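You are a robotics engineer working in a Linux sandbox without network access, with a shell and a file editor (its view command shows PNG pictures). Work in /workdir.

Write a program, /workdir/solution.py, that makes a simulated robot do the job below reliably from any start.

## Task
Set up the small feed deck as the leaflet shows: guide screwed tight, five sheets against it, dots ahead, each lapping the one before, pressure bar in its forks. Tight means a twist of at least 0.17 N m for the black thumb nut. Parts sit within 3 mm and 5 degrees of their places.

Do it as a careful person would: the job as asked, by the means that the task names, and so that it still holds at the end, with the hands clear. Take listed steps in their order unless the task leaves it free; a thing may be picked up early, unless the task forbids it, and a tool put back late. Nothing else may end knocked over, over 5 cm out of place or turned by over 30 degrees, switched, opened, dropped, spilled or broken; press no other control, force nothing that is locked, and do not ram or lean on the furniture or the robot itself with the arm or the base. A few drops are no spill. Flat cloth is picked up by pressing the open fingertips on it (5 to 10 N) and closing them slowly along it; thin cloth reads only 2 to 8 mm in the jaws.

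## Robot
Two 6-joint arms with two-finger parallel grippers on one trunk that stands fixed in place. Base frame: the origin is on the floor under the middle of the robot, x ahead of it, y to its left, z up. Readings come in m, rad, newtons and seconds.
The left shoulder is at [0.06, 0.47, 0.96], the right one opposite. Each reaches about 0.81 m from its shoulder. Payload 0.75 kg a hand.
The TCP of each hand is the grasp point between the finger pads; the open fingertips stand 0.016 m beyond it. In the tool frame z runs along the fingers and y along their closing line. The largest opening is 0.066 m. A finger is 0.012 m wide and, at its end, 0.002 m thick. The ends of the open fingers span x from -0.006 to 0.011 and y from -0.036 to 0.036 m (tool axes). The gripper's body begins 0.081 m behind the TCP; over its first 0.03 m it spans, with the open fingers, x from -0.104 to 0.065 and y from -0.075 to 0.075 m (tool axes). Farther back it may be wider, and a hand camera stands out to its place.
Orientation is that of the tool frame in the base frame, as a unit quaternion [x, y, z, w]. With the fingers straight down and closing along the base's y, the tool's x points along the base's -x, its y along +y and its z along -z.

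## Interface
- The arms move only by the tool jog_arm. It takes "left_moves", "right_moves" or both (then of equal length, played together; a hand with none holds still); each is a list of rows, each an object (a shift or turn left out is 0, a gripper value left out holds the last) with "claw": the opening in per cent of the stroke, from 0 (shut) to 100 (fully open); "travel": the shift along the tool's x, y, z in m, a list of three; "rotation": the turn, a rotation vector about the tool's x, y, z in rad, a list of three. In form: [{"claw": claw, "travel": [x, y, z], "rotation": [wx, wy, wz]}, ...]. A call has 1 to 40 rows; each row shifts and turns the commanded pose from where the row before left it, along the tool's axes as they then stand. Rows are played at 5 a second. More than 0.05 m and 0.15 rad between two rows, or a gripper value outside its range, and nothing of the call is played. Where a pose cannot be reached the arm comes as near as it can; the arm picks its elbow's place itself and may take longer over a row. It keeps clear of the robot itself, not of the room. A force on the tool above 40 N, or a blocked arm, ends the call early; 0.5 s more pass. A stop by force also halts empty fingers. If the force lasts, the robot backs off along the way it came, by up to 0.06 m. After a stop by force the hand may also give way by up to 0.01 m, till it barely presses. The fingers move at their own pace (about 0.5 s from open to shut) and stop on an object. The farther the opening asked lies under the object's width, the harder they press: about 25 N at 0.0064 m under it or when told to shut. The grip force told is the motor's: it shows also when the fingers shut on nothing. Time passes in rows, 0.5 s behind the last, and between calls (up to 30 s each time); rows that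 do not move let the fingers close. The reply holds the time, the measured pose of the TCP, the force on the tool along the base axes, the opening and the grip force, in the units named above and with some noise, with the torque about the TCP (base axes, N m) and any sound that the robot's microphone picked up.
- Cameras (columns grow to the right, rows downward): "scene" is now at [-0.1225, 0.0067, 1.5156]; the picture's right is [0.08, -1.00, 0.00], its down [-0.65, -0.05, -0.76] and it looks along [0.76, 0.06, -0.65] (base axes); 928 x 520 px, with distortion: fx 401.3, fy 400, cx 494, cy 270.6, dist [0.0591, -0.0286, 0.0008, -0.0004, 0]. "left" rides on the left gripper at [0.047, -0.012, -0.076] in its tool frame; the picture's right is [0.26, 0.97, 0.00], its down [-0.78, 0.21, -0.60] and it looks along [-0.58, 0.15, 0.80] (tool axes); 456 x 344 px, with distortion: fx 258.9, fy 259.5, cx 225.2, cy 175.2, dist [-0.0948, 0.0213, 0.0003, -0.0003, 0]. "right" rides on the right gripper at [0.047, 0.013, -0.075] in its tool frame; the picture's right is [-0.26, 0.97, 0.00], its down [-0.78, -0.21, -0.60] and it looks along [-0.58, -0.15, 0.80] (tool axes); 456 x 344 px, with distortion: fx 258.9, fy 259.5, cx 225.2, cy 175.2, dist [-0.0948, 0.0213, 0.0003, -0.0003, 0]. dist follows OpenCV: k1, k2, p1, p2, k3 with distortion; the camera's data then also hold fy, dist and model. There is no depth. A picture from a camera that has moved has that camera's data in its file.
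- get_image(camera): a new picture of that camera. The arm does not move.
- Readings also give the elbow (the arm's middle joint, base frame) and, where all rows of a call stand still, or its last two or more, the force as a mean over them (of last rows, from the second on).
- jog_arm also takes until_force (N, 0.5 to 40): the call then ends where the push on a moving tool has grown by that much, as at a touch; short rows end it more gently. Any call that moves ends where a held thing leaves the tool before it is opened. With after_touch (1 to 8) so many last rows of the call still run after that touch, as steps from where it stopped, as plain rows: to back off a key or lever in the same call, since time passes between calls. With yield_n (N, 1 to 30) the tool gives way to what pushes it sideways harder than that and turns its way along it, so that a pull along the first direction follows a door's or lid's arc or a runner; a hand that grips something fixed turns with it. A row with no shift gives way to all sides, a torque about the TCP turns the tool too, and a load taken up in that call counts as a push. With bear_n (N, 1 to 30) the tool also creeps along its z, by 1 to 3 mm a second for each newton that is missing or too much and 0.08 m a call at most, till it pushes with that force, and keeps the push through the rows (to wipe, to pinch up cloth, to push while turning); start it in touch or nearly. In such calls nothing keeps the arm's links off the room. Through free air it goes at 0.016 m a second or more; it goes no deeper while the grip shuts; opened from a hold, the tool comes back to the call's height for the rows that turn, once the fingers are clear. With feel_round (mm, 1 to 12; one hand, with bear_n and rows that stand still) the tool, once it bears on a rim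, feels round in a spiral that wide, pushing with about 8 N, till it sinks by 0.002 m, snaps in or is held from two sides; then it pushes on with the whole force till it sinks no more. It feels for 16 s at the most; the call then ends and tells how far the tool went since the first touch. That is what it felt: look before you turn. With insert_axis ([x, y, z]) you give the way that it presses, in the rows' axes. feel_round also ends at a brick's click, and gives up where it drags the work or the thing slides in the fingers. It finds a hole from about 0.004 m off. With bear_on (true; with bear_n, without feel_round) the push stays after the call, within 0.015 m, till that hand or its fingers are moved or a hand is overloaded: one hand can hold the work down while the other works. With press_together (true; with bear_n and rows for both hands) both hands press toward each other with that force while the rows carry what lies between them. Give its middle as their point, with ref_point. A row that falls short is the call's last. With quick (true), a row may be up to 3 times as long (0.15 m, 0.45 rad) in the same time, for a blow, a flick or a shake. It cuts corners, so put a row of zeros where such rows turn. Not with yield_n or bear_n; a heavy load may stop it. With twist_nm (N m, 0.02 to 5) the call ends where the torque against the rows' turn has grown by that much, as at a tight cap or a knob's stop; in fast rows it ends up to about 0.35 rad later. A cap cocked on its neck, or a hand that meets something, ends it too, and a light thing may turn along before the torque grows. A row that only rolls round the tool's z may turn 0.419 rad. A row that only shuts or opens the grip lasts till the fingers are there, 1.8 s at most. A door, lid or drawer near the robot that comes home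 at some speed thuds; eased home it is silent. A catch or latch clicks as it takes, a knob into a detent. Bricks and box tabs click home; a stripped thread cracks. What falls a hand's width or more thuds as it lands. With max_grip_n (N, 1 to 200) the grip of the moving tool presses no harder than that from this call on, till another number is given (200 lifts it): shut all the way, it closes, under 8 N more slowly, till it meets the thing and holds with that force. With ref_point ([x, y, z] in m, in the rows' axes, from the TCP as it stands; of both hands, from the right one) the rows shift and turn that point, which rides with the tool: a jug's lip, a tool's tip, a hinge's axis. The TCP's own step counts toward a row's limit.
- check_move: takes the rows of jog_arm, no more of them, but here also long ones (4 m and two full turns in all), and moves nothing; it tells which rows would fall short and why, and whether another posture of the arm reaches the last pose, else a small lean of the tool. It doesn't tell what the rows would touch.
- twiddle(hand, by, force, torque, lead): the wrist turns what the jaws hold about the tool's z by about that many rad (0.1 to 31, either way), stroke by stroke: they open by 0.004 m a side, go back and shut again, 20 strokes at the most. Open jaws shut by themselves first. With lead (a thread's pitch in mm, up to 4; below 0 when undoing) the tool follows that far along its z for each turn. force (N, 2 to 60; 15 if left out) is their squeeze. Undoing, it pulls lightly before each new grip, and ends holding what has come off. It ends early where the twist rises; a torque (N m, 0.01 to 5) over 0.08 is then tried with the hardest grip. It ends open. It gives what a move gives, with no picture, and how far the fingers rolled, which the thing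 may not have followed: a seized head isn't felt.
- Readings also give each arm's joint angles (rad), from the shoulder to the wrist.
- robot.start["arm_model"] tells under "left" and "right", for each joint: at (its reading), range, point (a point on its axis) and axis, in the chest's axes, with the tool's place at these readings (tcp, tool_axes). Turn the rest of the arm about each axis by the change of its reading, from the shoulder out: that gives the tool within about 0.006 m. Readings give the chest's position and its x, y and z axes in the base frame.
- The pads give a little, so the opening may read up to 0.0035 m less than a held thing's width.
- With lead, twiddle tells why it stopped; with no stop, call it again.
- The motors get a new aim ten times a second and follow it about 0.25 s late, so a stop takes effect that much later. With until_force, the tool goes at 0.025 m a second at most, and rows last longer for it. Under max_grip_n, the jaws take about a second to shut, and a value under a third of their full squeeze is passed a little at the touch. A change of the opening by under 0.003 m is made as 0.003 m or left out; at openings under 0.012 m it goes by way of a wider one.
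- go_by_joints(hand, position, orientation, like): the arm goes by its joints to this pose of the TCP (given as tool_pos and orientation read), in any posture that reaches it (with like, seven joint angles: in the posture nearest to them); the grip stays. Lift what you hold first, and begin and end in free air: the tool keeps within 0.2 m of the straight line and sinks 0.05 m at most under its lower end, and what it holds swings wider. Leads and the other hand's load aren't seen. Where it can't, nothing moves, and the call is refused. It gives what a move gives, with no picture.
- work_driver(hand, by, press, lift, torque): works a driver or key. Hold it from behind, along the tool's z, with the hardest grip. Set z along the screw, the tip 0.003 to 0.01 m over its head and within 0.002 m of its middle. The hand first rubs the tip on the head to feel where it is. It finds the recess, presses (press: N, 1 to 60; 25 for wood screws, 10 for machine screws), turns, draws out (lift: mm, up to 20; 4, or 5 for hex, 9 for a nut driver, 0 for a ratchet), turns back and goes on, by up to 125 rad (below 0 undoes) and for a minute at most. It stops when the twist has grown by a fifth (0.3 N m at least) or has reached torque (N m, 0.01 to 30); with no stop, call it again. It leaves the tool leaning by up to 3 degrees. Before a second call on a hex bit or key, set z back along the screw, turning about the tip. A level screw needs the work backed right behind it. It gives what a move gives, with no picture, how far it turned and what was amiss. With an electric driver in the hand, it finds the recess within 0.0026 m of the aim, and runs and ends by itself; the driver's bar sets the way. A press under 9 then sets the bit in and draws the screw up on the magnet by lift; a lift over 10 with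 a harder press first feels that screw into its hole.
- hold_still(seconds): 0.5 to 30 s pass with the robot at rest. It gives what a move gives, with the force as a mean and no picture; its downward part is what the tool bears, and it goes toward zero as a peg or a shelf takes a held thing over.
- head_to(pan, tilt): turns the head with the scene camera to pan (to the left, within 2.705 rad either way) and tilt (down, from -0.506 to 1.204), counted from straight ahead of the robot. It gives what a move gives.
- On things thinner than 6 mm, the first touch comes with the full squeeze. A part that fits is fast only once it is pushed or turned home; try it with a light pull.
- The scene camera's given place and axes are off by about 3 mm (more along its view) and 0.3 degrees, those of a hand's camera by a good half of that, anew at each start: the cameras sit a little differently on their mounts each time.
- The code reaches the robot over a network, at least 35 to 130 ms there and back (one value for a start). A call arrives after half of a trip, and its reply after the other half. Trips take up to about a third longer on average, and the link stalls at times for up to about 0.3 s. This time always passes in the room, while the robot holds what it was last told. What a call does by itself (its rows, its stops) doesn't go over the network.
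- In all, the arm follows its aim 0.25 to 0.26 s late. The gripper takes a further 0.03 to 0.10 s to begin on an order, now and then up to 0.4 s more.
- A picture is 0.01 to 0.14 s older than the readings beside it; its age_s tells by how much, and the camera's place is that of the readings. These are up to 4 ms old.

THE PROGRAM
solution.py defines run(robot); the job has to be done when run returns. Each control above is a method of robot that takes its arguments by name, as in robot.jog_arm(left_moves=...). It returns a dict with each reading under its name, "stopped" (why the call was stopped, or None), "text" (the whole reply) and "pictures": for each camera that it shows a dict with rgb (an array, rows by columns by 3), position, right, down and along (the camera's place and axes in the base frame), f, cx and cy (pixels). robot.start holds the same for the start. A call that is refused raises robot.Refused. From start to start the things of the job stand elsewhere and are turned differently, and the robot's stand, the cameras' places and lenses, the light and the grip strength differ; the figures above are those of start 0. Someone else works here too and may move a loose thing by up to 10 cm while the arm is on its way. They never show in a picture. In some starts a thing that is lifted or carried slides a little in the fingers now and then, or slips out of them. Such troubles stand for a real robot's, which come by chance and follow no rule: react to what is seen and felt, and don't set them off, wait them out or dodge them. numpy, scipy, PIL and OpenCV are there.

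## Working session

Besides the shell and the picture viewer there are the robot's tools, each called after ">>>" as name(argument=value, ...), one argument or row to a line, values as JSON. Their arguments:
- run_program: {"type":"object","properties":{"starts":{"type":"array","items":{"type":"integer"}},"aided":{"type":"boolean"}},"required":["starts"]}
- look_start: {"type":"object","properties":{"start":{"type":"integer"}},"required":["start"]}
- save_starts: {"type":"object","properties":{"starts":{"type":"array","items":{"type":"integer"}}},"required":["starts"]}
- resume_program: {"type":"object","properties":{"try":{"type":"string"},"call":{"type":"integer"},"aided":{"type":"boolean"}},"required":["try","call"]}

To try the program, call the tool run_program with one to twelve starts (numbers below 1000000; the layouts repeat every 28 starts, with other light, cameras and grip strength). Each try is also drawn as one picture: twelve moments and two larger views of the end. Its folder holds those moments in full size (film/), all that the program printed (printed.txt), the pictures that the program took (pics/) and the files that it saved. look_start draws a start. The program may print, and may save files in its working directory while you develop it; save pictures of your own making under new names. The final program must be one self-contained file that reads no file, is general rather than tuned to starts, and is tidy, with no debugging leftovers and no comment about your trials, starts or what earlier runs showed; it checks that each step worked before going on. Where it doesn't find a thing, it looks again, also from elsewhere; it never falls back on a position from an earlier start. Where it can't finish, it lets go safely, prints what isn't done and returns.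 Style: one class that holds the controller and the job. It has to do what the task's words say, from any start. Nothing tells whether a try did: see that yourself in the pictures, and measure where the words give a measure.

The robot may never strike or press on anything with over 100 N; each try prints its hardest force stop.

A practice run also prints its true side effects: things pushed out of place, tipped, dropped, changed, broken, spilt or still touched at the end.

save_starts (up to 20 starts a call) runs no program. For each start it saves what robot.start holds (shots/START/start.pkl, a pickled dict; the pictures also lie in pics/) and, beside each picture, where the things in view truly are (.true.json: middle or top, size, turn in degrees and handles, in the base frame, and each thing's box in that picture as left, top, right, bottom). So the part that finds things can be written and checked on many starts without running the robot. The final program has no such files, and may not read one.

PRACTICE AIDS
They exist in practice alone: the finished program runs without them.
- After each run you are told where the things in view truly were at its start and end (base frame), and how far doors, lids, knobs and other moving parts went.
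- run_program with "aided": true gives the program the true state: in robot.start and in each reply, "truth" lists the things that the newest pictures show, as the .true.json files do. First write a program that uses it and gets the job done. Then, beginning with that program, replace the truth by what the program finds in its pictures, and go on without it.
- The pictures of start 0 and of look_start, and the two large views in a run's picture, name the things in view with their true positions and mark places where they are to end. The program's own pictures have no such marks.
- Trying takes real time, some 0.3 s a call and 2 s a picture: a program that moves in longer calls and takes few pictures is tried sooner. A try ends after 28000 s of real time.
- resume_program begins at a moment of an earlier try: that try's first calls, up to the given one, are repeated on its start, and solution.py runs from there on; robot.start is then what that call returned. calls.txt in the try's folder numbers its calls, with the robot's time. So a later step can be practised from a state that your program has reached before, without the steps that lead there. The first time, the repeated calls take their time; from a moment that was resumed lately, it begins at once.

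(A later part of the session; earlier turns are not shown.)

>>> run_program(
  starts=[160,161,162,163,164,165,166,167,168,169,170,171],
  aided=false,
)

```text
start 160: the program ran to its end; ended at 1084 s after 484 calls; force stops 1, the hardest at 40 N; side effects: none; picture: runs/068_start160/film.png
truly, at the start (base frame, m): small feed deck middle [0.441, -0.044, 0.774], turned -91.0 degrees; aluminium guide middle [0.433, -0.239, 0.746], turned -91.0 degrees; small tag sheet middle [0.379, 0.147, 0.746], turned 1.0 degrees; small tag sheet middle [0.38, 0.231, 0.746], turned -2.0 degrees; small tag sheet middle [0.382, 0.315, 0.746], turned 0.0 degrees; small tag sheet middle [0.56, 0.202, 0.746], turned -3.0 degrees; small tag sheet middle [0.561, 0.286, 0.746], turned 0.0 degrees; pressure bar middle [0.46, -0.393, 0.758], turned -1.0 degrees; black thumb nut middle [0.272, -0.354, 0.743], turned 98.0 degrees; black thumb nut middle [0.59, -0.274, 0.743], turned 54.0 degrees; feed deck board middle [0.546, -0.046, 0.742], turned -91.0 degrees; feed deck leaflet middle [0.722, -0.048, 0.869], turned -91.0 degrees
truly, at the end (base frame, m): small feed deck middle [0.441, -0.044, 0.774], turned -91.0 degrees; aluminium guide middle [0.445, 0.035, 0.782], turned -90.0 degrees; small tag sheet middle [0.379, 0.147, 0.746], turned 1.0 degrees; small tag sheet middle [0.381, 0.231, 0.746], turned -2.0 degrees; small tag sheet middle [0.382, 0.315, 0.746], turned 0.0 degrees; small tag sheet middle [0.56, 0.202, 0.746], turned -3.0 degrees; small tag sheet middle [0.561, 0.286, 0.746], turned 0.0 degrees; pressure bar middle [0.464, -0.394, 0.757], turned -2.0 degrees; black thumb nut middle [0.365, 0.047, 0.782], turned -76.0 degrees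; black thumb nut middle [0.489, 0.045, 0.782], turned 85.0 degrees; folded red t-shirt middle [0.431, -0.575, 0.761], turned -89.0 degrees; folded red t-shirt middle [0.43, -0.583, 0.74], turned -91.0 degrees
Setback: the nut slipped out of the fingers.
Setback: the nut slipped out of the fingers.
Setback: the nut is not to be seen at its place.
Setback: the nut is not to be seen at its place.
Setback: the nut is not to be seen at its place.
Setback: the nut was not found.
Setback: the nut is not where it should be.
Setback: the nut was not between the fingers.
Setback: the nut was not between the fingers.
Setback: the right arm was stopped: stopped in row 10 (right hand): the force on the tool passed its limit at 40 N (the readings are from after the stop); the commanded pose is now the measured one.
Setback: the nut is not where it should be.
Setback: no hand can take the nut to its place.
Setback: the nut is not where it should be.
Setback: the nut is not where it should be.
Not done: the near nut on its stud, the near nut tight, sheet 1, sheet 2, sheet 3, sheet 4, sheet 5, the pressure bar in its forks, the last check of the sheets and the bar.

start 161: the program ran to its end; ended at 1044 s after 516 calls; force stops 0; side effects: none; picture: runs/068_start161/film.png
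truly, at the start (base frame, m): small feed deck middle [0.482, 0.057, 0.774], turned -91.0 degrees; aluminium guide middle [0.473, -0.138, 0.746], turned -91.0 degrees; small tag sheet middle [0.42, 0.248, 0.746], turned 1.0 degrees; small tag sheet middle [0.421, 0.332, 0.746], turned -2.0 degrees; small tag sheet middle [0.423, 0.416, 0.746], turned 0.0 degrees; small tag sheet middle [0.601, 0.303, 0.746], turned -3.0 degrees; small tag sheet middle [0.602, 0.387, 0.746], turned 0.0 degrees; pressure bar middle [0.501, -0.292, 0.758], turned -1.0 degrees; black thumb nut middle [0.638, -0.233, 0.743], turned -155.0 degrees; black thumb nut middle [0.379, -0.228, 0.743], turned -43.0 degrees; feed deck board middle [0.587, 0.055, 0.742], turned -91.0 degrees; feed deck leaflet middle [0.762, 0.053, 0.869], turned -91.0 degrees
truly, at the end (base frame, m): small feed deck middle [0.481, 0.057, 0.774], turned -91.0 degrees; aluminium guide middle [0.484, 0.137, 0.782], turned -91.0 degrees; small tag sheet middle [0.536, 0.027, 0.78], turned -91.0 degrees; small tag sheet middle [0.489, 0.027, 0.78], turned -91.0 degrees; small tag sheet middle [0.445, 0.029, 0.78], turned -91.0 degrees; small tag sheet middle [0.58, 0.026, 0.778], turned -91.0 degrees; small tag sheet middle [0.4, 0.029, 0.78], turned -91.0 degrees; pressure bar middle [0.587, 0.057, 0.802], turned -91.0 degrees; black thumb nut middle [0.405, 0.149, 0.782], turned -99.0 degrees; black thumb nut middle [0.53, 0.147, 0.782], turned 6.0 degrees; folded red t-shirt middle [0.481, -0.475, 0.761], turned -89.0 degrees; folded red t-shirt middle [0.48, -0.483, 0.74], turned -91.0 degrees
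Setback: the bar does not lie at its place.
The feed deck is set up.

start 162: the program ran to its end; ended at 989 s after 452 calls; force stops 0; side effects: none; picture: runs/068_start162/film.png
truly, at the start (base frame, m): small feed deck middle [0.451, -0.041, 0.774], turned -92.0 degrees; aluminium guide middle [0.44, -0.236, 0.746], turned -92.0 degrees; small tag sheet middle [0.392, 0.151, 0.746], turned 0.0 degrees; small tag sheet middle [0.395, 0.235, 0.746], turned -3.0 degrees; small tag sheet middle [0.397, 0.319, 0.746], turned -1.0 degrees; small tag sheet middle [0.574, 0.203, 0.746], turned -4.0 degrees; small tag sheet middle [0.576, 0.287, 0.746], turned -1.0 degrees; pressure bar middle [0.465, -0.39, 0.758], turned -2.0 degrees; black thumb nut middle [0.286, -0.342, 0.743], turned 179.0 degrees; black thumb nut middle [0.562, -0.302, 0.743], turned -6.0 degrees; feed deck board middle [0.556, -0.044, 0.742], turned -92.0 degrees
truly, at the end (base frame, m): small feed deck middle [0.451, -0.041, 0.774], turned -92.0 degrees; aluminium guide middle [0.455, 0.038, 0.782], turned -91.0 degrees; small tag sheet middle [0.459, -0.07, 0.78], turned -91.0 degrees; small tag sheet middle [0.415, -0.069, 0.78], turned -92.0 degrees; small tag sheet middle [0.372, -0.068, 0.78], turned -91.0 degrees; small tag sheet middle [0.55, -0.073, 0.778], turned -92.0 degrees; small tag sheet middle [0.504, -0.071, 0.78], turned -92.0 degrees; pressure bar middle [0.559, -0.046, 0.802], turned -92.0 degrees; black thumb nut middle [0.376, 0.051, 0.782], turned 143.0 degrees; black thumb nut middle [0.501, 0.047, 0.782], turned 29.0 degrees; folded red t-shirt middle [0.431, -0.575, 0.761], turned -89.0 degrees; folded red t-shirt middle [0.43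, -0.583, 0.74], turned -91.0 degrees
The feed deck is set up.

start 163: the program ran to its end; ended at 1606 s after 493 calls; force stops 0; side effects: none; picture: runs/068_start163/film.png
truly, at the start (base frame, m): small feed deck middle [0.527, -0.05, 0.774], turned -90.0 degrees; aluminium guide middle [0.522, -0.245, 0.746], turned -90.0 degrees; small tag sheet middle [0.462, 0.14, 0.746], turned 2.0 degrees; small tag sheet middle [0.462, 0.224, 0.746], turned -1.0 degrees; small tag sheet middle [0.462, 0.308, 0.746], turned 1.0 degrees; small tag sheet middle [0.642, 0.198, 0.746], turned -2.0 degrees; small tag sheet middle [0.642, 0.282, 0.746], turned 1.0 degrees; pressure bar middle [0.552, -0.399, 0.758], turned 0.0 degrees; black thumb nut middle [0.369, -0.262, 0.743], turned 38.0 degrees; black thumb nut middle [0.494, -0.328, 0.743], turned 109.0 degrees; feed deck board middle [0.632, -0.05, 0.742], turned -90.0 degrees
truly, at the end (base frame, m): small feed deck middle [0.527, -0.05, 0.774], turned -90.0 degrees; aluminium guide middle [0.529, 0.028, 0.782], turned -89.0 degrees; small tag sheet middle [0.613, -0.08, 0.778], turned -87.0 degrees; small tag sheet middle [0.462, 0.224, 0.746], turned -1.0 degrees; small tag sheet middle [0.462, 0.308, 0.746], turned 1.0 degrees; small tag sheet middle [0.642, 0.198, 0.746], turned -2.0 degrees; small tag sheet middle [0.642, 0.282, 0.746], turned 1.0 degrees; pressure bar middle [0.552, -0.399, 0.758], turned 0.0 degrees; black thumb nut middle [0.45, 0.04, 0.782], turned -55.0 degrees; black thumb nut middle [0.575, 0.039, 0.782], turned 79.0 degrees; folded red t-shirt middle [0.531, -0.575, 0.761], turned -89.0 degrees; folded red t-shirt middle [0.53, -0.583, 0.74],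 turned -91.0 degrees
Setback: the nut is no longer under the hand.
Setback: the sheet slipped out of the fingers.
Setback: no hand can take the sheet to its place.
Setback: no hand can take the sheet to its place.
Setback: no hand can take the sheet to its place.
Setback: the sheet was not found.
Setback: the sheet was not found.
Setback: no hand can take the sheet to its place.
Setback: no hand can take the sheet to its place.
Setback: no hand can take the sheet to its place.
Not done: sheet 1, sheet 2, sheet 3, sheet 4, sheet 5, the pressure bar in its forks, the last check of the sheets and the bar.

start 164: the program ran to its end; ended at 1146 s after 581 calls; force stops 0; side effects: none; picture: runs/068_start164/film.png
truly, at the start (base frame, m): small feed deck middle [0.379, -0.001, 0.774], turned -90.0 degrees; aluminium guide middle [0.374, -0.196, 0.746], turned -90.0 degrees; small tag sheet middle [0.314, 0.189, 0.746], turned 2.0 degrees; small tag sheet middle [0.314, 0.273, 0.746], turned -1.0 degrees; small tag sheet middle [0.314, 0.357, 0.746], turned 1.0 degrees; small tag sheet middle [0.494, 0.247, 0.746], turned -2.0 degrees; small tag sheet middle [0.494, 0.331, 0.746], turned 1.0 degrees; pressure bar middle [0.403, -0.35, 0.758], turned 0.0 degrees; black thumb nut middle [0.532, -0.283, 0.743], turned 176.0 degrees; black thumb nut middle [0.247, -0.283, 0.743], turned -115.0 degrees; feed deck board middle [0.484, -0.001, 0.742], turned -90.0 degrees; feed deck leaflet middle [0.66, -0.001, 0.869], turned -90.0 degrees
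truly, at the end (base frame, m): small feed deck middle [0.379, -0.001, 0.774], turned -90.0 degrees; aluminium guide middle [0.381, 0.078, 0.782], turned -90.0 degrees; small tag sheet middle [0.298, -0.03, 0.78], turned -90.0 degrees; small tag sheet middle [0.433, -0.031, 0.78], turned -90.0 degrees; small tag sheet middle [0.343, -0.031, 0.78], turned -90.0 degrees; small tag sheet middle [0.479, -0.029, 0.778], turned -90.0 degrees; small tag sheet middle [0.388, -0.03, 0.78], turned -90.0 degrees; pressure bar middle [0.487, 0.001, 0.802], turned -90.0 degrees; black thumb nut middle [0.426, 0.089, 0.782], turned -148.0 degrees; black thumb nut middle [0.301, 0.09, 0.782], turned 134.0 degrees; folded red t-shirt middle [0.381, -0.525, 0.761], turned -89.0 degrees; folded red t-shirt middle [0.38, -0.533, 0.74], turned -91.0 degrees
Setback: the nut is no longer under the hand.
Setback: the sheet slipped out of the fingers.
The feed deck is set up.

start 165: the program ran to its end; ended at 899 s after 401 calls; force stops 0; side effects: none; picture: runs/068_start165/film.png
truly, at the start (base frame, m): small feed deck middle [0.377, 0.0, 0.774], turned -90.0 degrees; aluminium guide middle [0.372, -0.195, 0.746], turned -90.0 degrees; small tag sheet middle [0.312, 0.19, 0.746], turned 2.0 degrees; small tag sheet middle [0.312, 0.274, 0.746], turned -1.0 degrees; small tag sheet middle [0.312, 0.358, 0.746], turned 1.0 degrees; small tag sheet middle [0.492, 0.248, 0.746], turned -2.0 degrees; small tag sheet middle [0.492, 0.332, 0.746], turned 1.0 degrees; pressure bar middle [0.402, -0.349, 0.758], turned 0.0 degrees; black thumb nut middle [0.229, -0.252, 0.743], turned -58.0 degrees; black thumb nut middle [0.533, -0.172, 0.743], turned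 -69.0 degrees; feed deck board middle [0.482, 0.0, 0.742], turned -90.0 degrees; feed deck leaflet middle [0.658, 0.0, 0.869], turned -90.0 degrees
truly, at the end (base frame, m): small feed deck middle [0.377, 0.0, 0.774], turned -90.0 degrees; aluminium guide middle [0.379, 0.079, 0.782], turned -91.0 degrees; small tag sheet middle [0.297, -0.029, 0.78], turned -90.0 degrees; small tag sheet middle [0.387, -0.029, 0.78], turned -90.0 degrees; small tag sheet middle [0.342, -0.03, 0.78], turned -90.0 degrees; small tag sheet middle [0.477, -0.03, 0.778], turned -91.0 degrees; small tag sheet middle [0.431, -0.03, 0.78], turned -90.0 degrees; pressure bar middle [0.483, 0.0, 0.802], turned -90.0 degrees; black thumb nut middle [0.299, 0.09, 0.782], turned -139.0 degrees; black thumb nut middle [0.424, 0.09, 0.782], turned -28.0 degrees; folded red t-shirt middle [0.381, -0.525, 0.761], turned -89.0 degrees; folded red t-shirt middle [0.38, -0.533, 0.74], turned -91.0 degrees
The feed deck is set up.

start 166: the program ran to its end; ended at 890 s after 407 calls; force stops 0; side effects: none; picture: runs/068_start166/film.png
truly, at the start (base frame, m): small feed deck middle [0.427, 0.0, 0.774], turned -90.0 degrees; aluminium guide middle [0.42, -0.172, 0.746], turned -90.0 degrees; small tag sheet middle [0.362, 0.19, 0.746], turned 2.0 degrees; small tag sheet middle [0.362, 0.274, 0.746], turned -1.0 degrees; small tag sheet middle [0.362, 0.358, 0.746], turned 1.0 degrees; small tag sheet middle [0.542, 0.248, 0.746], turned -2.0 degrees; small tag sheet middle [0.542, 0.332, 0.746], turned 1.0 degrees; pressure bar middle [0.452, -0.349, 0.758], turned 0.0 degrees; black thumb nut middle [0.588, -0.288, 0.743], turned -174.0 degrees; black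 thumb nut middle [0.418, -0.266, 0.743], turned -45.0 degrees; feed deck board middle [0.532, 0.0, 0.742], turned -90.0 degrees
truly, at the end (base frame, m): small feed deck middle [0.427, 0.0, 0.774], turned -90.0 degrees; aluminium guide middle [0.428, 0.078, 0.782], turned -90.0 degrees; small tag sheet middle [0.347, -0.03, 0.78], turned -90.0 degrees; small tag sheet middle [0.482, -0.031, 0.78], turned -90.0 degrees; small tag sheet middle [0.437, -0.03, 0.78], turned -90.0 degrees; small tag sheet middle [0.526, -0.031, 0.778], turned -90.0 degrees; small tag sheet middle [0.391, -0.03, 0.78], turned -90.0 degrees; pressure bar middle [0.534, -0.002, 0.802], turned -90.0 degrees; black thumb nut middle [0.473, 0.09, 0.782], turned -125.0 degrees; black thumb nut middle [0.348, 0.09, 0.782], turned -6.0 degrees; folded red t-shirt middle [0.431, -0.525, 0.761], turned -89.0 degrees; folded red t-shirt middle [0.43, -0.533, 0.74], turned -91.0 degrees
The feed deck is set up.

start 167: the program ran to its end; ended at 1002 s after 501 calls; force stops 0; side effects: none; picture: runs/068_start167/film.png
truly, at the start (base frame, m): small feed deck middle [0.475, -0.095, 0.774], turned -90.0 degrees; aluminium guide middle [0.47, -0.29, 0.746], turned -90.0 degrees; small tag sheet middle [0.41, 0.095, 0.746], turned 2.0 degrees; small tag sheet middle [0.41, 0.179, 0.746], turned -1.0 degrees; small tag sheet middle [0.41, 0.263, 0.746], turned 1.0 degrees; small tag sheet middle [0.59, 0.153, 0.746], turned -2.0 degrees; small tag sheet middle [0.59, 0.237, 0.746], turned 1.0 degrees; pressure bar middle [0.499, -0.444, 0.758], turned 0.0 degrees; black thumb nut middle [0.361, -0.344, 0.743], turned -10.0 degrees; black thumb nut middle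 [0.525, -0.361, 0.743], turned -149.0 degrees; feed deck board middle [0.58, -0.095, 0.742], turned -90.0 degrees
truly, at the end (base frame, m): small feed deck middle [0.475, -0.094, 0.774], turned -90.0 degrees; aluminium guide middle [0.477, -0.017, 0.782], turned -90.0 degrees; small tag sheet middle [0.44, -0.125, 0.78], turned -89.0 degrees; small tag sheet middle [0.575, -0.124, 0.778], turned -90.0 degrees; small tag sheet middle [0.396, -0.124, 0.78], turned -90.0 degrees; small tag sheet middle [0.531, -0.124, 0.78], turned -90.0 degrees; small tag sheet middle [0.485, -0.124, 0.78], turned -90.0 degrees; pressure bar middle [0.581, -0.095, 0.802], turned -90.0 degrees; black thumb nut middle [0.397, -0.004, 0.782], turned -77.0 degrees; black thumb nut middle [0.522, -0.005, 0.782], turned -109.0 degrees; folded red t-shirt middle [0.481, -0.625, 0.761], turned -89.0 degrees; folded red t-shirt middle [0.48, -0.633, 0.74], turned -91.0 degrees
The feed deck is set up.

start 168: the program ran to its end; ended at 1224 s after 642 calls; force stops 0; side effects: none; picture: runs/068_start168/film.png
truly, at the start (base frame, m): small feed deck middle [0.544, -0.093, 0.774], turned -88.0 degrees; aluminium guide middle [0.544, -0.288, 0.746], turned -88.0 degrees; small tag sheet middle [0.474, 0.095, 0.746], turned 4.0 degrees; small tag sheet middle [0.472, 0.179, 0.746], turned 1.0 degrees; small tag sheet middle [0.47, 0.263, 0.746], turned 3.0 degrees; small tag sheet middle [0.653, 0.158, 0.746], turned 0.0 degrees; small tag sheet middle [0.65, 0.242, 0.746], turned 3.0 degrees; pressure bar middle [0.579, -0.441, 0.758], turned 2.0 degrees; black thumb nut middle [0.507, -0.355, 0.743], turned -110.0 degrees; black thumb nut middle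 [0.601, -0.376, 0.743], turned 112.0 degrees
truly, at the end (base frame, m): small feed deck middle [0.545, -0.093, 0.774], turned -88.0 degrees; aluminium guide middle [0.544, -0.014, 0.782], turned -88.0 degrees; small tag sheet middle [0.509, -0.124, 0.78], turned -89.0 degrees; small tag sheet middle [0.555, -0.122, 0.78], turned -89.0 degrees; small tag sheet middle [0.465, -0.126, 0.78], turned -88.0 degrees; small tag sheet middle [0.6, -0.122, 0.78], turned -88.0 degrees; small tag sheet middle [0.646, -0.119, 0.778], turned -88.0 degrees; pressure bar middle [0.651, -0.088, 0.802], turned -88.0 degrees; black thumb nut middle [0.464, -0.005, 0.782], turned -102.0 degrees; black thumb nut middle [0.589, -0.002, 0.782], turned 169.0 degrees; folded red t-shirt middle [0.531, -0.625, 0.761], turned -89.0 degrees; folded red t-shirt middle [0.53, -0.633, 0.74], turned -91.0 degrees
Setback: the sheet slipped out of the fingers.
The feed deck is set up.

start 169: the program ran to its end; ended at 2222 s after 742 calls; force stops 0; side effects: none; picture: runs/068_start169/film.png
truly, at the start (base frame, m): small feed deck middle [0.491, 0.003, 0.774], turned -89.0 degrees; aluminium guide middle [0.491, -0.192, 0.746], turned -89.0 degrees; small tag sheet middle [0.422, 0.191, 0.746], turned 3.0 degrees; small tag sheet middle [0.419, 0.275, 0.746], turned 0.0 degrees; small tag sheet middle [0.417, 0.359, 0.746], turned 2.0 degrees; small tag sheet middle [0.6, 0.254, 0.746], turned -1.0 degrees; small tag sheet middle [0.598, 0.337, 0.746], turned 2.0 degrees; pressure bar middle [0.525, -0.345, 0.758], turned 1.0 degrees; black thumb nut middle [0.564, -0.289, 0.743], turned 30.0 degrees; black thumb nut middle [0.633, -0.185, 0.743],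 turned -28.0 degrees; feed deck board middle [0.596, 0.005, 0.742], turned -89.0 degrees
truly, at the end (base frame, m): small feed deck middle [0.491, 0.003, 0.774], turned -89.0 degrees; aluminium guide middle [0.491, 0.082, 0.782], turned -89.0 degrees; small tag sheet middle [0.545, -0.025, 0.781], turned -88.0 degrees; small tag sheet middle [0.501, -0.027, 0.78], turned -89.0 degrees; small tag sheet middle [0.455, -0.027, 0.78], turned -89.0 degrees; small tag sheet middle [0.591, -0.024, 0.781], turned -89.0 degrees; pressure bar middle [0.525, -0.345, 0.758], turned 1.0 degrees; black thumb nut middle [0.536, 0.094, 0.782], turned -21.0 degrees; black thumb nut middle [0.411, 0.091, 0.782], turned 25.0 degrees; folded red t-shirt middle [0.481, -0.525, 0.761], turned -89.0 degrees; folded red t-shirt middle [0.48, -0.533, 0.74], turned -91.0 degrees
Setback: the guide slipped out of the fingers.
Setback: the guide sits askew in the fingers.
Setback: the guide is not where it should be.
Setback: the sheet slipped out of the fingers.
Setback: the sheet does not lie at its place.
Setback: the sheet does not lie at its place.
Setback: no hand can take the sheet to its place.
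Setback: the sheet was not found.
Setback: the sheet was not found.
Setback: the sheet was not found.
Setback: the sheet was not found.
Setback: the sheet was not found.
Setback: the sheet was not found.
Not done: sheet 5, the pressure bar in its forks, the last check of the sheets and the bar.

start 170: the program ran to its end; ended at 1081 s after 550 calls; force stops 0; side effects: none; picture: runs/068_start170/film.png
truly, at the start (base frame, m): small feed deck middle [0.434, -0.05, 0.774], turned -90.0 degrees; aluminium guide middle [0.429, -0.245, 0.746], turned -90.0 degrees; small tag sheet middle [0.368, 0.14, 0.746], turned 2.0 degrees; small tag sheet middle [0.368, 0.224, 0.746], turned -1.0 degrees; small tag sheet middle [0.367, 0.308, 0.746], turned 1.0 degrees; small tag sheet middle [0.548, 0.198, 0.746], turned -2.0 degrees; small tag sheet middle [0.548, 0.282, 0.746], turned 1.0 degrees; pressure bar middle [0.46, -0.399, 0.758], turned 0.0 degrees; black thumb nut middle [0.419, -0.341, 0.743], turned -122.0 degrees; black thumb nut middle [0.588, -0.274, 0.743], turned 169.0 degrees; feed deck board middle [0.539, -0.05, 0.742], turned -90.0 degrees
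truly, at the end (base frame, m): small feed deck middle [0.434, -0.05, 0.774], turned -90.0 degrees; aluminium guide middle [0.435, 0.029, 0.782], turned -89.0 degrees; small tag sheet middle [0.444, -0.079, 0.78], turned -90.0 degrees; small tag sheet middle [0.354, -0.08, 0.78], turned -90.0 degrees; small tag sheet middle [0.4, -0.079, 0.78], turned -89.0 degrees; small tag sheet middle [0.532, -0.079, 0.778], turned -92.0 degrees; small tag sheet middle [0.489, -0.079, 0.78], turned -90.0 degrees; pressure bar middle [0.54, -0.051, 0.802], turned -90.0 degrees; black thumb nut middle [0.355, 0.04, 0.782], turned -99.0 degrees; black thumb nut middle [0.48, 0.04, 0.782], turned -154.0 degrees; folded red t-shirt middle [0.431, -0.575, 0.761], turned -89.0 degrees; folded red t-shirt middle [0.43, -0.583, 0.74], turned -91.0 degrees
Setback: the sheet slipped out of the fingers.
Setback: the sheet slipped out of the fingers.
The feed deck is set up.

start 171: the program ran to its end; ended at 1170 s after 614 calls; force stops 0; side effects: none; picture: runs/068_start171/film.png
truly, at the start (base frame, m): small feed deck middle [0.527, -0.15, 0.774], turned -90.0 degrees; aluminium guide middle [0.522, -0.345, 0.746], turned -90.0 degrees; small tag sheet middle [0.462, 0.04, 0.746], turned 2.0 degrees; small tag sheet middle [0.462, 0.124, 0.746], turned -1.0 degrees; small tag sheet middle [0.462, 0.208, 0.746], turned 1.0 degrees; small tag sheet middle [0.642, 0.098, 0.746], turned -2.0 degrees; small tag sheet middle [0.642, 0.182, 0.746], turned 1.0 degrees; pressure bar middle [0.552, -0.499, 0.758], turned 0.0 degrees; black thumb nut middle [0.604, -0.41, 0.743], turned 167.0 degrees; black thumb nut middle [0.645, -0.42, 0.743], turned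 179.0 degrees
truly, at the end (base frame, m): small feed deck middle [0.527, -0.15, 0.774], turned -90.0 degrees; aluminium guide middle [0.529, -0.071, 0.782], turned -90.0 degrees; small tag sheet middle [0.628, -0.178, 0.778], turned -90.0 degrees; small tag sheet middle [0.493, -0.18, 0.78], turned -90.0 degrees; small tag sheet middle [0.448, -0.18, 0.78], turned -90.0 degrees; small tag sheet middle [0.538, -0.178, 0.78], turned -90.0 degrees; small tag sheet middle [0.583, -0.178, 0.78], turned -90.0 degrees; pressure bar middle [0.633, -0.149, 0.802], turned -90.0 degrees; black thumb nut middle [0.449, -0.06, 0.782], turned 163.0 degrees; black thumb nut middle [0.574, -0.06, 0.782], turned -141.0 degrees; folded red t-shirt middle [0.531, -0.675, 0.761], turned -89.0 degrees; folded red t-shirt middle [0.53, -0.683, 0.74], turned -91.0 degrees
Setback: the right hand does not get where it should.
Setback: the nut is not where it should be.
The feed deck is set up.
```

```bash
cd /workdir && mkdir -p old/v9 && cp core.py shapes.py arm.py kinds.py job[123].py main.py solution.py old/v9/; ls runs/068_start160; cat arm.py
```

```text
calls.txt
film
film.png
pics
printed.txt
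solution.py


# ---------------------------------------------------------------- the arms

DOWN = np.diag([-1.0, 1.0, -1.0])
FULL_OPENING = 0.066
PAD = np.array([2, 0, 10]) * MM
WRIST_REACH = 0.594
JOINT_LOW = np.array([-3.0, -1.75, 0.3, -2.0, 0.25, -2.95])
JOINT_HIGH = np.array([3.0, 1.19, 2.95, 2.0, 2.12, 2.95])
JOINT_PLAY = np.array([0.0045, 0.011, 0.0075, 0.003, 0.003, 0.008])
SAG = np.array([0, -0.02, -0.006, 0, 0, 0])
JOINT_LEVER = np.array([0.5, 0.55, 0.35, 0.2, 0.2, 0.06])

# Lines on the outline of an open finger (tool axes, mm): for the one farther from the camera, and the nearer one.
OUTLINE = ((((-2.86, 33, 12), (-14.17, 33, -42)), ((0, 33, 16.42), (7, 33, 16.41)),
            ((9.3, 33.24, 13), (17.2, 48.86, -25))),
           (((-1.62, 33, 12), (-6.46, 33, -42)), ((0, 33, 15.39), (7, 33, 15.05)),
            ((9.3, 34.63, 13), (17.2, 50.14, -25))))


def shoulder_of(side):
    return np.array([0.06, -0.47 * side, 0.96])


def forward(side, joints):
    """The tool's pose at these joint angles, and how it shifts and turns with each of them."""
    shoulder = shoulder_of(side)
    upper = about('z', side * joints[0]) @ about('y', joints[1])
    fore = upper @ about('y', joints[2])
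    rolled = fore @ about('z', side * joints[3])
    hand = rolled @ about('y', joints[4]) @ about('z', side * joints[5])
    elbow = shoulder + upper @ [0.06, 0, 0.3]
    wrist = elbow + 0.3 * fore[:, 2]
    tool = wrist + 0.2 * hand[:, 2]
    axes = np.array([side * UP, upper[:, 1], upper[:, 1], side * fore[:, 2], rolled[:, 1], side * hand[:, 2]])
    levers = tool - np.array([shoulder, shoulder, elbow, wrist, wrist, wrist])
    return frame(tool, hand), np.c_[np.cross(axes, levers), axes].T


def wrist_of(side, pose):
    return pose[:3, 3] - 0.2 * pose[:3, 2] - shoulder_of(side)


def joints_for(side, pose):
    wrist, upper, crank = wrist_of(side, pose), np.hypot(0.3, 0.06), np.arctan2(0.06, 0.3)
    heading = np.arctan2(wrist[1], wrist[0])
    bend = np.arccos(np.clip((wrist @ wrist - upper ** 2 - 0.09) / (0.6 * upper), -1, 1))
    lean = np.arctan2(np.hypot(*wrist[:2]), wrist[2]) - np.arctan2(0.3 * np.sin(bend), upper + 0.3 * np.cos(bend))
    hand = (about('z', heading) @ about('y', lean + bend)).T @ pose[:3, :3]
    return np.array([side * heading, lean - crank, bend + crank, side * np.arctan2(hand[1, 2], hand[0, 2]),
                     np.arccos(np.clip(hand[2, 2], -1, 1)), side * np.arctan2(hand[2, 1], -hand[2, 0])])


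def drawn_in(side, pose, limit):
    """The pose, moved level toward the shoulder as far as needed to reach it."""
    wrist = wrist_of(side, pose)
    excess = np.hypot(*wrist[:2]) - np.sqrt(limit ** 2 - wrist[2] ** 2)
    return shifted(pose, -max(excess, 0) * unit(wrist * [1, 1, 0]))


def tool_axes(heading, pitch=0.0, roll=0.0):
    """Fingers down, then pitched ahead and rolled to the left, for a hand that faces this heading."""
    return about('z', heading) @ about('x', roll) @ about('y', -pitch) @ DOWN


def way_out(tool):
    """The direction nearest to straight up in which the fingers slide off what is between them."""
    return unit(UP - tool[2, 1] * tool[:3, 1])


def between(start, end, pace, turn_pace=0.12):
    """Poses at even steps on the straight way to the end."""
    step = gap(start, end)
    count = int(max(np.linalg.norm(step[:3]) / pace, np.linalg.norm(step[3:]) / turn_pace)) + 1
    return [nudged(start, step * (i + 1) / count, start[:3, 3]) for i in range(count)]


def hand_points(opening):
    """Points on the hand (tool axes), and how far each should keep from things."""
    points = []
    for z in (16, 12, 8, 3, -3, -10, -18, -28, -38, -48, -58, -66):
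        back, front = np.interp(-z, (-16, 66), (-5, -17)), np.interp(-z, (-16, 25, 50, 66), (9, 18, 30, 24))
        thickness = np.interp(-z, (-16, 25, 45), (2, 16, 27))
        points += [(x, side * (opening / MM / 2 + y), z) for x in (back, (back + front) / 2, front)
                   for y in (0, thickness) for side in (-1, 1)]
    points += [(x, y, z) for x in (-30, 0, 30) for y in np.arange(-75, 76, 15) for z in (-81, -100)]
    points += [(x, y, z) for x in (-104, -70, 48, 65) for y in (-30, -10, 10, 30) for z in (-81, -111)]
    points += [(x, y, z) for x in (-35, 35) for y in (-35, 35) for z in (-140, -170, -200)]
    points = np.array(points) * MM
    return points, np.interp(-points[:, 2], (-0.016, 0.02, 0.08), (0.8 * MM, 3 * MM, 6 * MM))


OPEN_HAND = hand_points(FULL_OPENING)[0]


def grip_at(x, y, floor, heading, pitch):
    """The tool's pose with the pads at a place (mm) and the fingertips down to a level; angles in degrees."""
    axes = tool_axes(np.radians(heading), np.radians(pitch))
    height = floor + 6 * abs(axes[2, 2]) + 7 * abs(axes[2, 0])
    return frame(np.array([x, y, height]) * MM - axes @ PAD, axes)


def outline_edges(view, tool, near_side):
    """The open fingers' outline as expected edges."""
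    points, pixels, normals = [], [], []
    for side in (-1, 1):
        middle = project(view, carry(tool, np.array([5, 36 * side, -5]) * MM))
        for ends, count in zip(OUTLINE[int(side == near_side)], (16, 5, 12)):
            line = carry(tool, np.linspace(*np.array(ends) * [1, side, 1] * MM, count))
            spots = project(view, line)
            normal = unit(np.gradient(spots, axis=0))[:, ::-1] * [-1, 1]
            points.append(line), pixels.append(spots)
            normals.append(normal * np.sign(((spots - middle) * normal).sum()))
    shade = np.ones((sum(map(len, points)), 3))
    return SimpleNamespace(points=np.vstack(points), pixels=np.vstack(pixels), normals=np.vstack(normals),
                           outer=110 * shade, inner=30 * shade)


def mount_from_fingers(views, mount):
    """Where the camera truly sits on the tool, from pictures that show the open fingers."""
    mount = mount.copy()
    for reach in (14, 10, 6, 4, 3, 2):
        firmness, pull = np.eye(3) / (3 * MM) ** 2, np.zeros(3)
        for view in views:
            view = SimpleNamespace(**{**vars(view), 'pose': mount})
            edges = outline_edges(view, np.eye(4), np.sign(mount[1, 3]))
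            offsets, sureness = find_edges(view, edges, reach)
            slopes = edge_slopes(view, edges, np.zeros(3))[:, :3]
            weights = sureness / (1 + (offsets / (0.5 * reach)) ** 2) ** 2 * (edges.pixels[:, 1] < len(view.rgb) - 5)
            firmness += slopes.T @ (slopes * weights[:, None])
            pull += slopes.T @ (weights * offsets)
        mount[:3, 3] -= np.linalg.solve(firmness, pull)
    return mount
```

View /workdir/runs/068_start160/film.png

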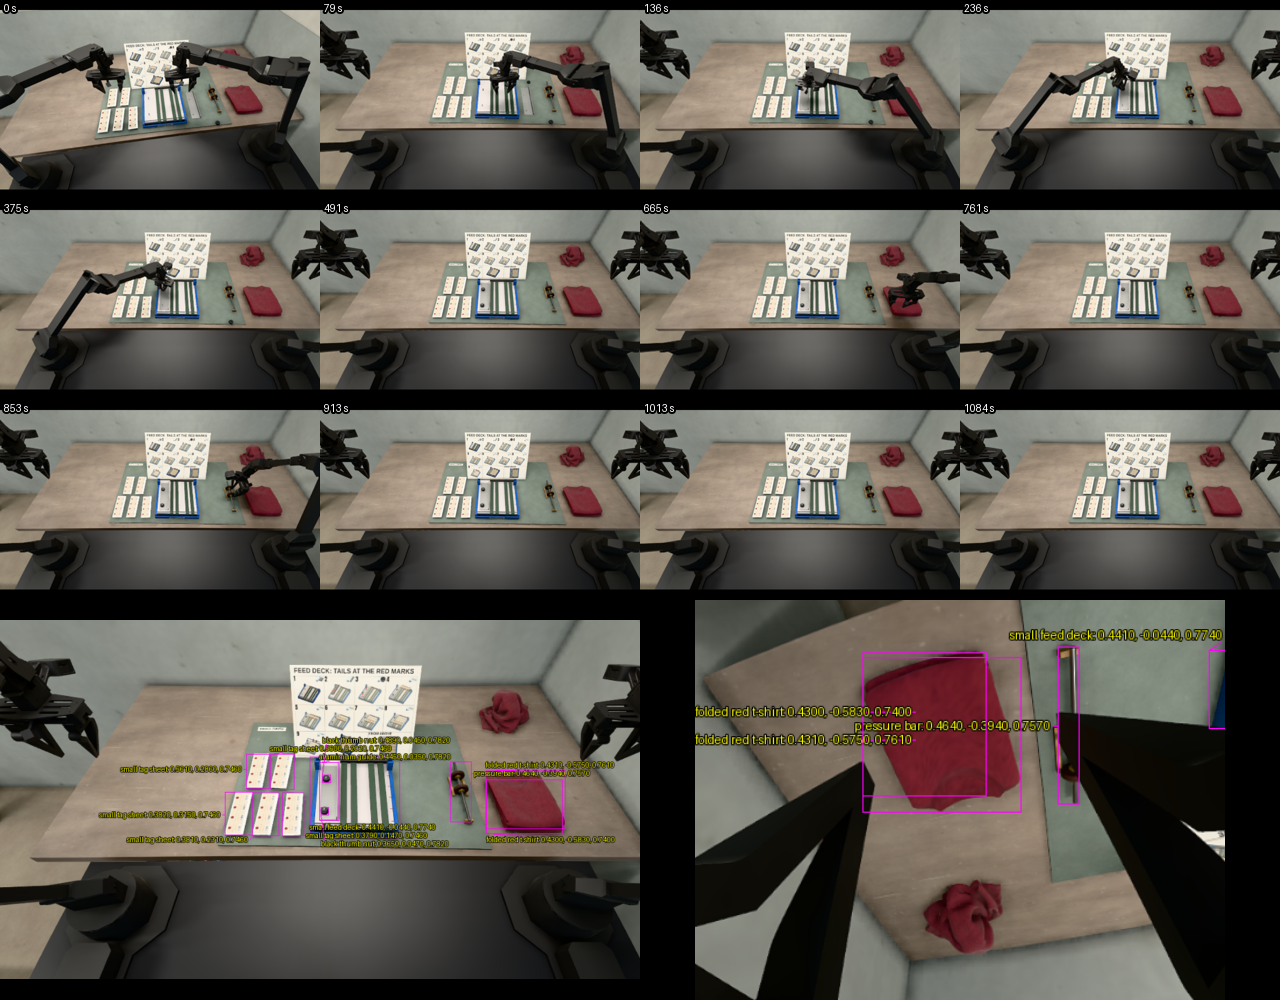

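```bash
cd /workdir && cat job3.py
```

```text
    # ------------------------------------------------------------ the guide

    def fit_guide(self):
        """Stirs the guide on the tops of the studs till both holes take them, and lowers it onto the bed."""
        place = self.deck @ GUIDE_PLACE
        guide = self.part_for('guide', KINDS.guide, place)
        if not self.lies_at(guide, place):
            arm = self.fetch(guide, place).arm
            aim = place @ pose_at((0, 0, 2, -2)[self.setbacks % 4], 0, 0)
            self.insert(arm, aim, (26, 23, 20.5, 18), 0.8, 0.4, 1.5)
            for height, radius in ((16, 2.0), (14.5, 3.0), (13, 3.5)):
                self.stir(arm, radius * MM, 0.012)
                self.insert(arm, aim, [height], 1.5, 0.8, 2.0)
            self.insert(arm, place, [10], 2.0, 1.0)
            if not self.lower(arm, place, (7, 4, 0.5), 2.0, 1.0) and self.pried(arm, 0.7):
                raise RuntimeError('the guide is jammed on the studs')
            self.let_go(arm, guide.kind.release)
            self.confirm(guide, place)
        guide.pose = place

    # ------------------------------------------------------------ the nuts

    def on_thread(self, stud, turns):
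        """The pose of a nut that has made so many turns on a stud."""
        return self.deck @ pose_at(*stud, BED + PLATE + max(THREAD - turns, 0))

    def set_nut(self, stud):
        """Puts a nut on the tip of a stud, where it drops onto the start of the thread."""
        top, start = self.deck @ pose_at(*stud, STUD_TOP), self.on_thread(stud, 0)
        nut = self.part_for(stud, KINDS.nut, start)
        nut.turns = 0.0
        if self.lies_at(nut, start):
            return
        plan = self.fetch(nut, top)
        arm = plan.arm

        def sunk():
            return (top[2, 3] - nut.pose[2, 3]) / MM

        for _ in range(4):
            self.go(arm, shifted(plan.end @ arm.grip, 0.012 * UP), 0.01)
            self.check_hold(arm)
            self.insert(arm, plan.end, (9, 6, 3), 0.6, 3)
            self.steer(arm, [joints_to(arm, shifted(arm.tool, -depth * MM * UP)) for depth in (3, 6, 9)])
            if sunk() < 4:
                down = (-UP @ arm.tool[:3, :3]).tolist()
                self.play(arm, [arm.aim] * 5, bear_n=5, feel_round=4, insert_axis=down)
                self.forget_aim(arm)
            if sunk() >= 4:
                break
        else:
            raise RuntimeError('the nut did not find its stud')
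        self.let_go(arm, nut.kind.release)
        self.confirm(nut, start)

    def plan_strokes(self, nut):
        """The arm and the grip that turn a nut farthest at a stroke, and the headings between which they do."""
        pace = np.radians(3)
        best, headings = SimpleNamespace(cost=np.inf), np.arange(-70, 71) * pace
        for arm in self.arms:
            outward = nut.pose[:3, 3] - shoulder_of(arm.side)
            middle = np.argmin(np.abs(headings - np.arctan2(outward[1], outward[0]) + yaw_of(nut.pose)))
            for pitch, floor in STROKE_GRIPS:
                grip, ends = grip_at(-2 if pitch == 0 else 0, 0, floor, 0, pitch), []
                for way in (1, -1):
                    count = 0
                    for heading in headings[middle::way][:42 if pitch == 0 else 23]:
                        tool = nut.pose @ frame(axes=about('z', heading)) @ grip
                        if strain(arm, tool) == np.inf or not self.clear(tool, nut.kind.release, nut, nut.pose):
                            break
                        count += 1
                    ends.append(headings[middle] + way * pace * (count - 1))
                cost = 230 / (ends[0] - ends[1]) + 2 * pitch + 20 * floor if ends[0] > ends[1] + 0.4 else np.inf
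                if cost < best.cost:
                    best = SimpleNamespace(cost=cost, arm=arm, grip=grip, first=ends[0], last=ends[1])
        return best

    def swing(self, nut, plan, heading):
        """The tool's poses on its way round a nut to a heading."""
        now = self.heading_on(nut, plan)
        return [nut.pose @ frame(axes=about('z', angle)) @ plan.grip
                for angle in np.linspace(now, heading, int(abs(heading - now) / 0.13) + 2)[1:]]

    @staticmethod
    def heading_on(nut, plan):
        middle = (plan.first + plan.last) / 2
        return middle + yaw_of(frame(axes=about('z', -middle)) @ inverse(nut.pose) @ plan.arm.tool @ inverse(plan.grip))

    def take_nut(self, nut, plan, heading):
        """Opens the fingers, swings them round a nut to a heading and grips it there."""
        for _ in range(3):
            poses = self.swing(nut, plan, heading)
            self.follow(plan.arm, [nut.kind.release] + poses)
            self.reach(plan.arm, poses[-1], 1.6, 1.6, 4)
            if self.grasp(plan.arm, nut.kind):
                return
        nut.lost = True
        raise RuntimeError('the nut was not between the fingers')

    def stroke(self, nut, plan, angle, **options):
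        """Turns the gripped nut clockwise by up to this angle; gives the twist at the end, or None after a stop."""
        start = self.heading_on(nut, plan)
        poses = self.swing(nut, plan, max(start - angle, plan.last))
        reply = self.steer(plan.arm, [joints_to(plan.arm, pose) for pose in poses], **options)[0]
        if reply['stopped'] and 'torque' not in reply['stopped']:
            raise RuntimeError('the turning of the nut was stopped: ' + reply['stopped'])
        nut.turns += (start - self.heading_on(nut, plan)) / (2 * np.pi)
        return None if reply['stopped'] else reply[plan.arm.name + '_wrist_torque'][2]

    def tighten(self, nut, plan):
        """Grips a snug nut anew and turns it on in small steps; gives the hardest twist that two readings agree on."""
        self.take_nut(nut, plan, min(max(self.heading_on(nut, plan), plan.last + 0.7), plan.first))
        twists = [0.0]
        for _ in range(8):
            twists = sorted(twists + [self.stroke(nut, plan, 0.06) or 0.0])[-2:]
            if twists[0] > AMPLE:
                break
        return np.mean(twists)

    def screw_nut(self, stud):
        """Runs a nut down stroke by stroke till it is snug, and then twists it tight."""
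        seat = self.on_thread(stud, THREAD)
        nut = self.part_for(stud, KINDS.nut, self.on_thread(stud, self.part_of(stud).turns))
        if np.linalg.norm(gap(nut.pose, seat)[:2]) > 8 * MM:
            self.set_nut(stud)
            nut = self.part_of(stud)
        nut.pose = seat
        plan = self.plan_strokes(nut)
        if plan.cost == np.inf:
            raise RuntimeError('no hand can turn the nut')
        nut.pose = self.on_thread(stud, min(nut.turns, THREAD - 1))
        arm, grip = plan.arm, frame(axes=about('z', plan.first)) @ plan.grip
        self.travel(arm, self.vantage(nut.pose @ grip, nut))
        self.locate_hand(arm, self.look(arm))
        self.come_down(arm, nut, grip, nut.kind.release, watch=False)
        friction, twist, limit = [0.08], 0.0, max(nut.turns + 0.7, THREAD + 1.7)
        while twist < TIGHT or nut.turns < THREAD - 1:
            if nut.turns > limit:
                raise RuntimeError('the nut does not come tight')
            nut.pose = self.on_thread(stud, min(nut.turns, THREAD - 1))
            idle = None
            if twist < SNUG:
                self.take_nut(nut, plan, plan.first)
                idle = self.stroke(nut, plan, 2 * np.pi, twist_nm=SNUG)
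            if idle is None or nut.turns > THREAD - 0.1:
                twist = self.tighten(nut, plan) - np.median(friction)
            elif nut.turns < THREAD - 1:
                friction.append(idle)
        self.let_go(arm, nut.kind.release)
        self.confirm(nut, seat)
        nut.pose, nut.landmark = seat, True

    # ------------------------------------------------------------ the sheets and the bar

    def sheet_place(self, number):
        """Against the guide, with the tail at a red mark and the front edge on the sheet before."""
        lap = np.degrees(np.arcsin(SHEET_THICKNESS / SHEET_STEP)) if number else 0.0
        return self.deck @ pose_at(TAILS[number] + SHEET_HALF_WIDTH, SHEET_Y, BELT, -90) @ raised_ways([0], [lap])[0][1]

    def push_sheet(self, sheet, place):
        """Pushes a sheet that lies a little short of its place ahead by its tail, with the shut fingertips."""
        short, aside = (inverse(self.deck)[:3, :3] @ gap(sheet.pose, place)[:3])[:2]
        if not 1.2 * MM < short < 0.012 or abs(aside) > 2.4 * MM or abs(gap(sheet.pose, place)[5]) > 0.06:
            return False
        level = frame([*sheet.pose[:2, 3], self.ground() + BELT * MM], about('z', yaw_of(sheet.pose)))
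        arm, start = self.set_tips(sheet, [(cost, level @ tip) for cost, tip in PUSH_TIPS])
        if not arm:
            return False
        for left in (2.5, 1.0, 0.0):
            end = shifted(start, (PUSH_GAP * MM + short - left * MM) * self.deck[:3, 0])
            self.settle(arm, end, (0.5, 2), 1.5, 2, tries=3)
        self.go(arm, start, 0.004)
        self.let_go(arm, 0.0)
        return True

    def lay_sheet(self, sheet, place):
        """Lowers a sheet beside the guide, moves it up to the wall and lets go."""
        plan = self.fetch(sheet, place)
        arm, aside = plan.arm, shifted(plan.end, -2 * MM * self.deck[:3, 1])
        self.insert(arm, aside, (20, 12, 6), 1.2, 0.8, 2)
        self.check_hold(arm)
        self.insert(arm, aside, [1.5], 1.0, 0.6, 2)
        self.reach(arm, shifted(plan.end, 0.7 * MM * self.deck[:3, 1]) @ arm.grip, (0.6, 1.0), 1.4, 0.6)
        self.let_go(arm, sheet.kind.release)

    def fit_bar(self, bar, place):
        """Lowers the pressure bar into both forks."""
        plan = self.fetch(bar, place)
        self.insert(plan.arm, plan.end, (26, 20), 0.8, 0.3)
        self.check_hold(plan.arm)
        self.insert(plan.arm, plan.end, (17, 14), 0.7, 0.3)
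        self.insert(plan.arm, plan.end, (10, 6, 3), 1.2, 0.5)
        self.settle(plan.arm, shifted(plan.end, MM * UP) @ plan.arm.grip, (1.5, 0.6), 1.5, 0.6, tries=5)
        self.let_go(plan.arm, bar.kind.release)

    def put_aside(self, part):
        """Takes a part off the deck, back to where it first lay or to a stage on the board."""
        if part.lost:
            self.search(part)
        places = [part.home] + [self.deck @ stage for stage in part.kind.stages if stage[2, 3] < BED * MM]
        place = min(places, key=lambda place: self.plan_move(part, part.pose, place).cost)
        plan = self.fetch(part, place)
        self.put_down(plan.arm, plan.end)
        part.pose = place

    def lay(self, layer):
        """Sees to it that a sheet, or last the bar, lies at its place. What is in its way is taken off first."""
        kind = KINDS.sheet if layer < len(TAILS) else KINDS.bar
        place = self.sheet_place(layer) if kind is KINDS.sheet else self.deck @ BAR_PLACE
        part = self.part_for(layer, kind, place)
        if self.lies_at(part, place):
            return
        for other in map(self.part_of, range(len(TAILS), layer, -1)):
            if other and self.on_deck(other):
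                self.put_aside(other)
        if kind is KINDS.bar:
            self.fit_bar(part, place)
        elif not self.push_sheet(part, place):
            self.lay_sheet(part, place)
        self.confirm(part, place)

    def stack(self, count, check=False):
        """Lays what is missing of so many layers; after a setback, or when asked to, it looks them all over again."""
        for layer in range(count):
            if not (self.part_of(layer) and self.part_of(layer).placed):
                self.lay(layer)
        for layer in range(count if check or self.setbacks else 0):
            self.lay(layer)

    # ------------------------------------------------------------ the whole job

    def free_hands(self):
        """Puts back what a hand still holds, draws the hands up and opens them."""
        for arm in self.arms:
            if arm.held:
                pose, tool = arm.origin
                self.go(arm, shifted(arm.tool, 0.03 * UP), 0.01)
                self.travel(arm, shifted(tool, 0.03 * UP))
                arm.grip = inverse(pose) @ tool
                self.put_down(arm, shifted(pose, 2 * MM * UP))
            elif arm.tool[2, 3] < self.ground() + 0.1:
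                self.let_go(arm, min(arm.width + 0.016, FULL_OPENING))
            elif arm.width < FULL_OPENING - 3 * MM:
                self.set_opening(arm, FULL_OPENING)

    def attempt(self, step, *arguments):
        """Tries a step till it works; after a setback it first frees the hands and looks at the deck anew."""
        reasons = []
        while len(reasons) < ATTEMPTS and all(reasons.count(reason) < REPEATS for reason in reasons):
            self.setbacks = len(reasons)
            try:
                if self.setbacks:
                    self.free_hands()
                    self.find_deck()
                step(*arguments)
                return True
            except (RuntimeError, self.robot.Refused) as setback:
                print('Setback: %s.' % setback)
                reasons.append(str(setback))
        return False

    def steps(self):
        steps = [('finding the deck and the parts', self.survey), ('the guide on its studs', self.fit_guide)]
        for name, stud in zip(('far', 'near'), STUDS):
            steps.append(('the %s nut on its stud' % name, self.set_nut, stud))
            steps.append(('the %s nut tight' % name, self.screw_nut, stud))
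        layers = ['sheet %d' % (number + 1) for number in range(len(TAILS))] + ['the pressure bar in its forks']
        steps += [(name, self.stack, number + 1) for number, name in enumerate(layers)]
        return steps + [('the last check of the sheets and the bar', self.stack, len(layers), True)]

    def withdraw(self):
        self.free_hands()
        for arm in self.arms:
            if not arm.parked:
                self.park(arm)

    def run(self):
        steps = self.steps()
        while steps and self.attempt(*steps[0][1:]):
            steps.pop(0)
        self.attempt(self.withdraw)
        print('Not done: %s.' % ', '.join(step[0] for step in steps) if steps else 'The feed deck is set up.')
```

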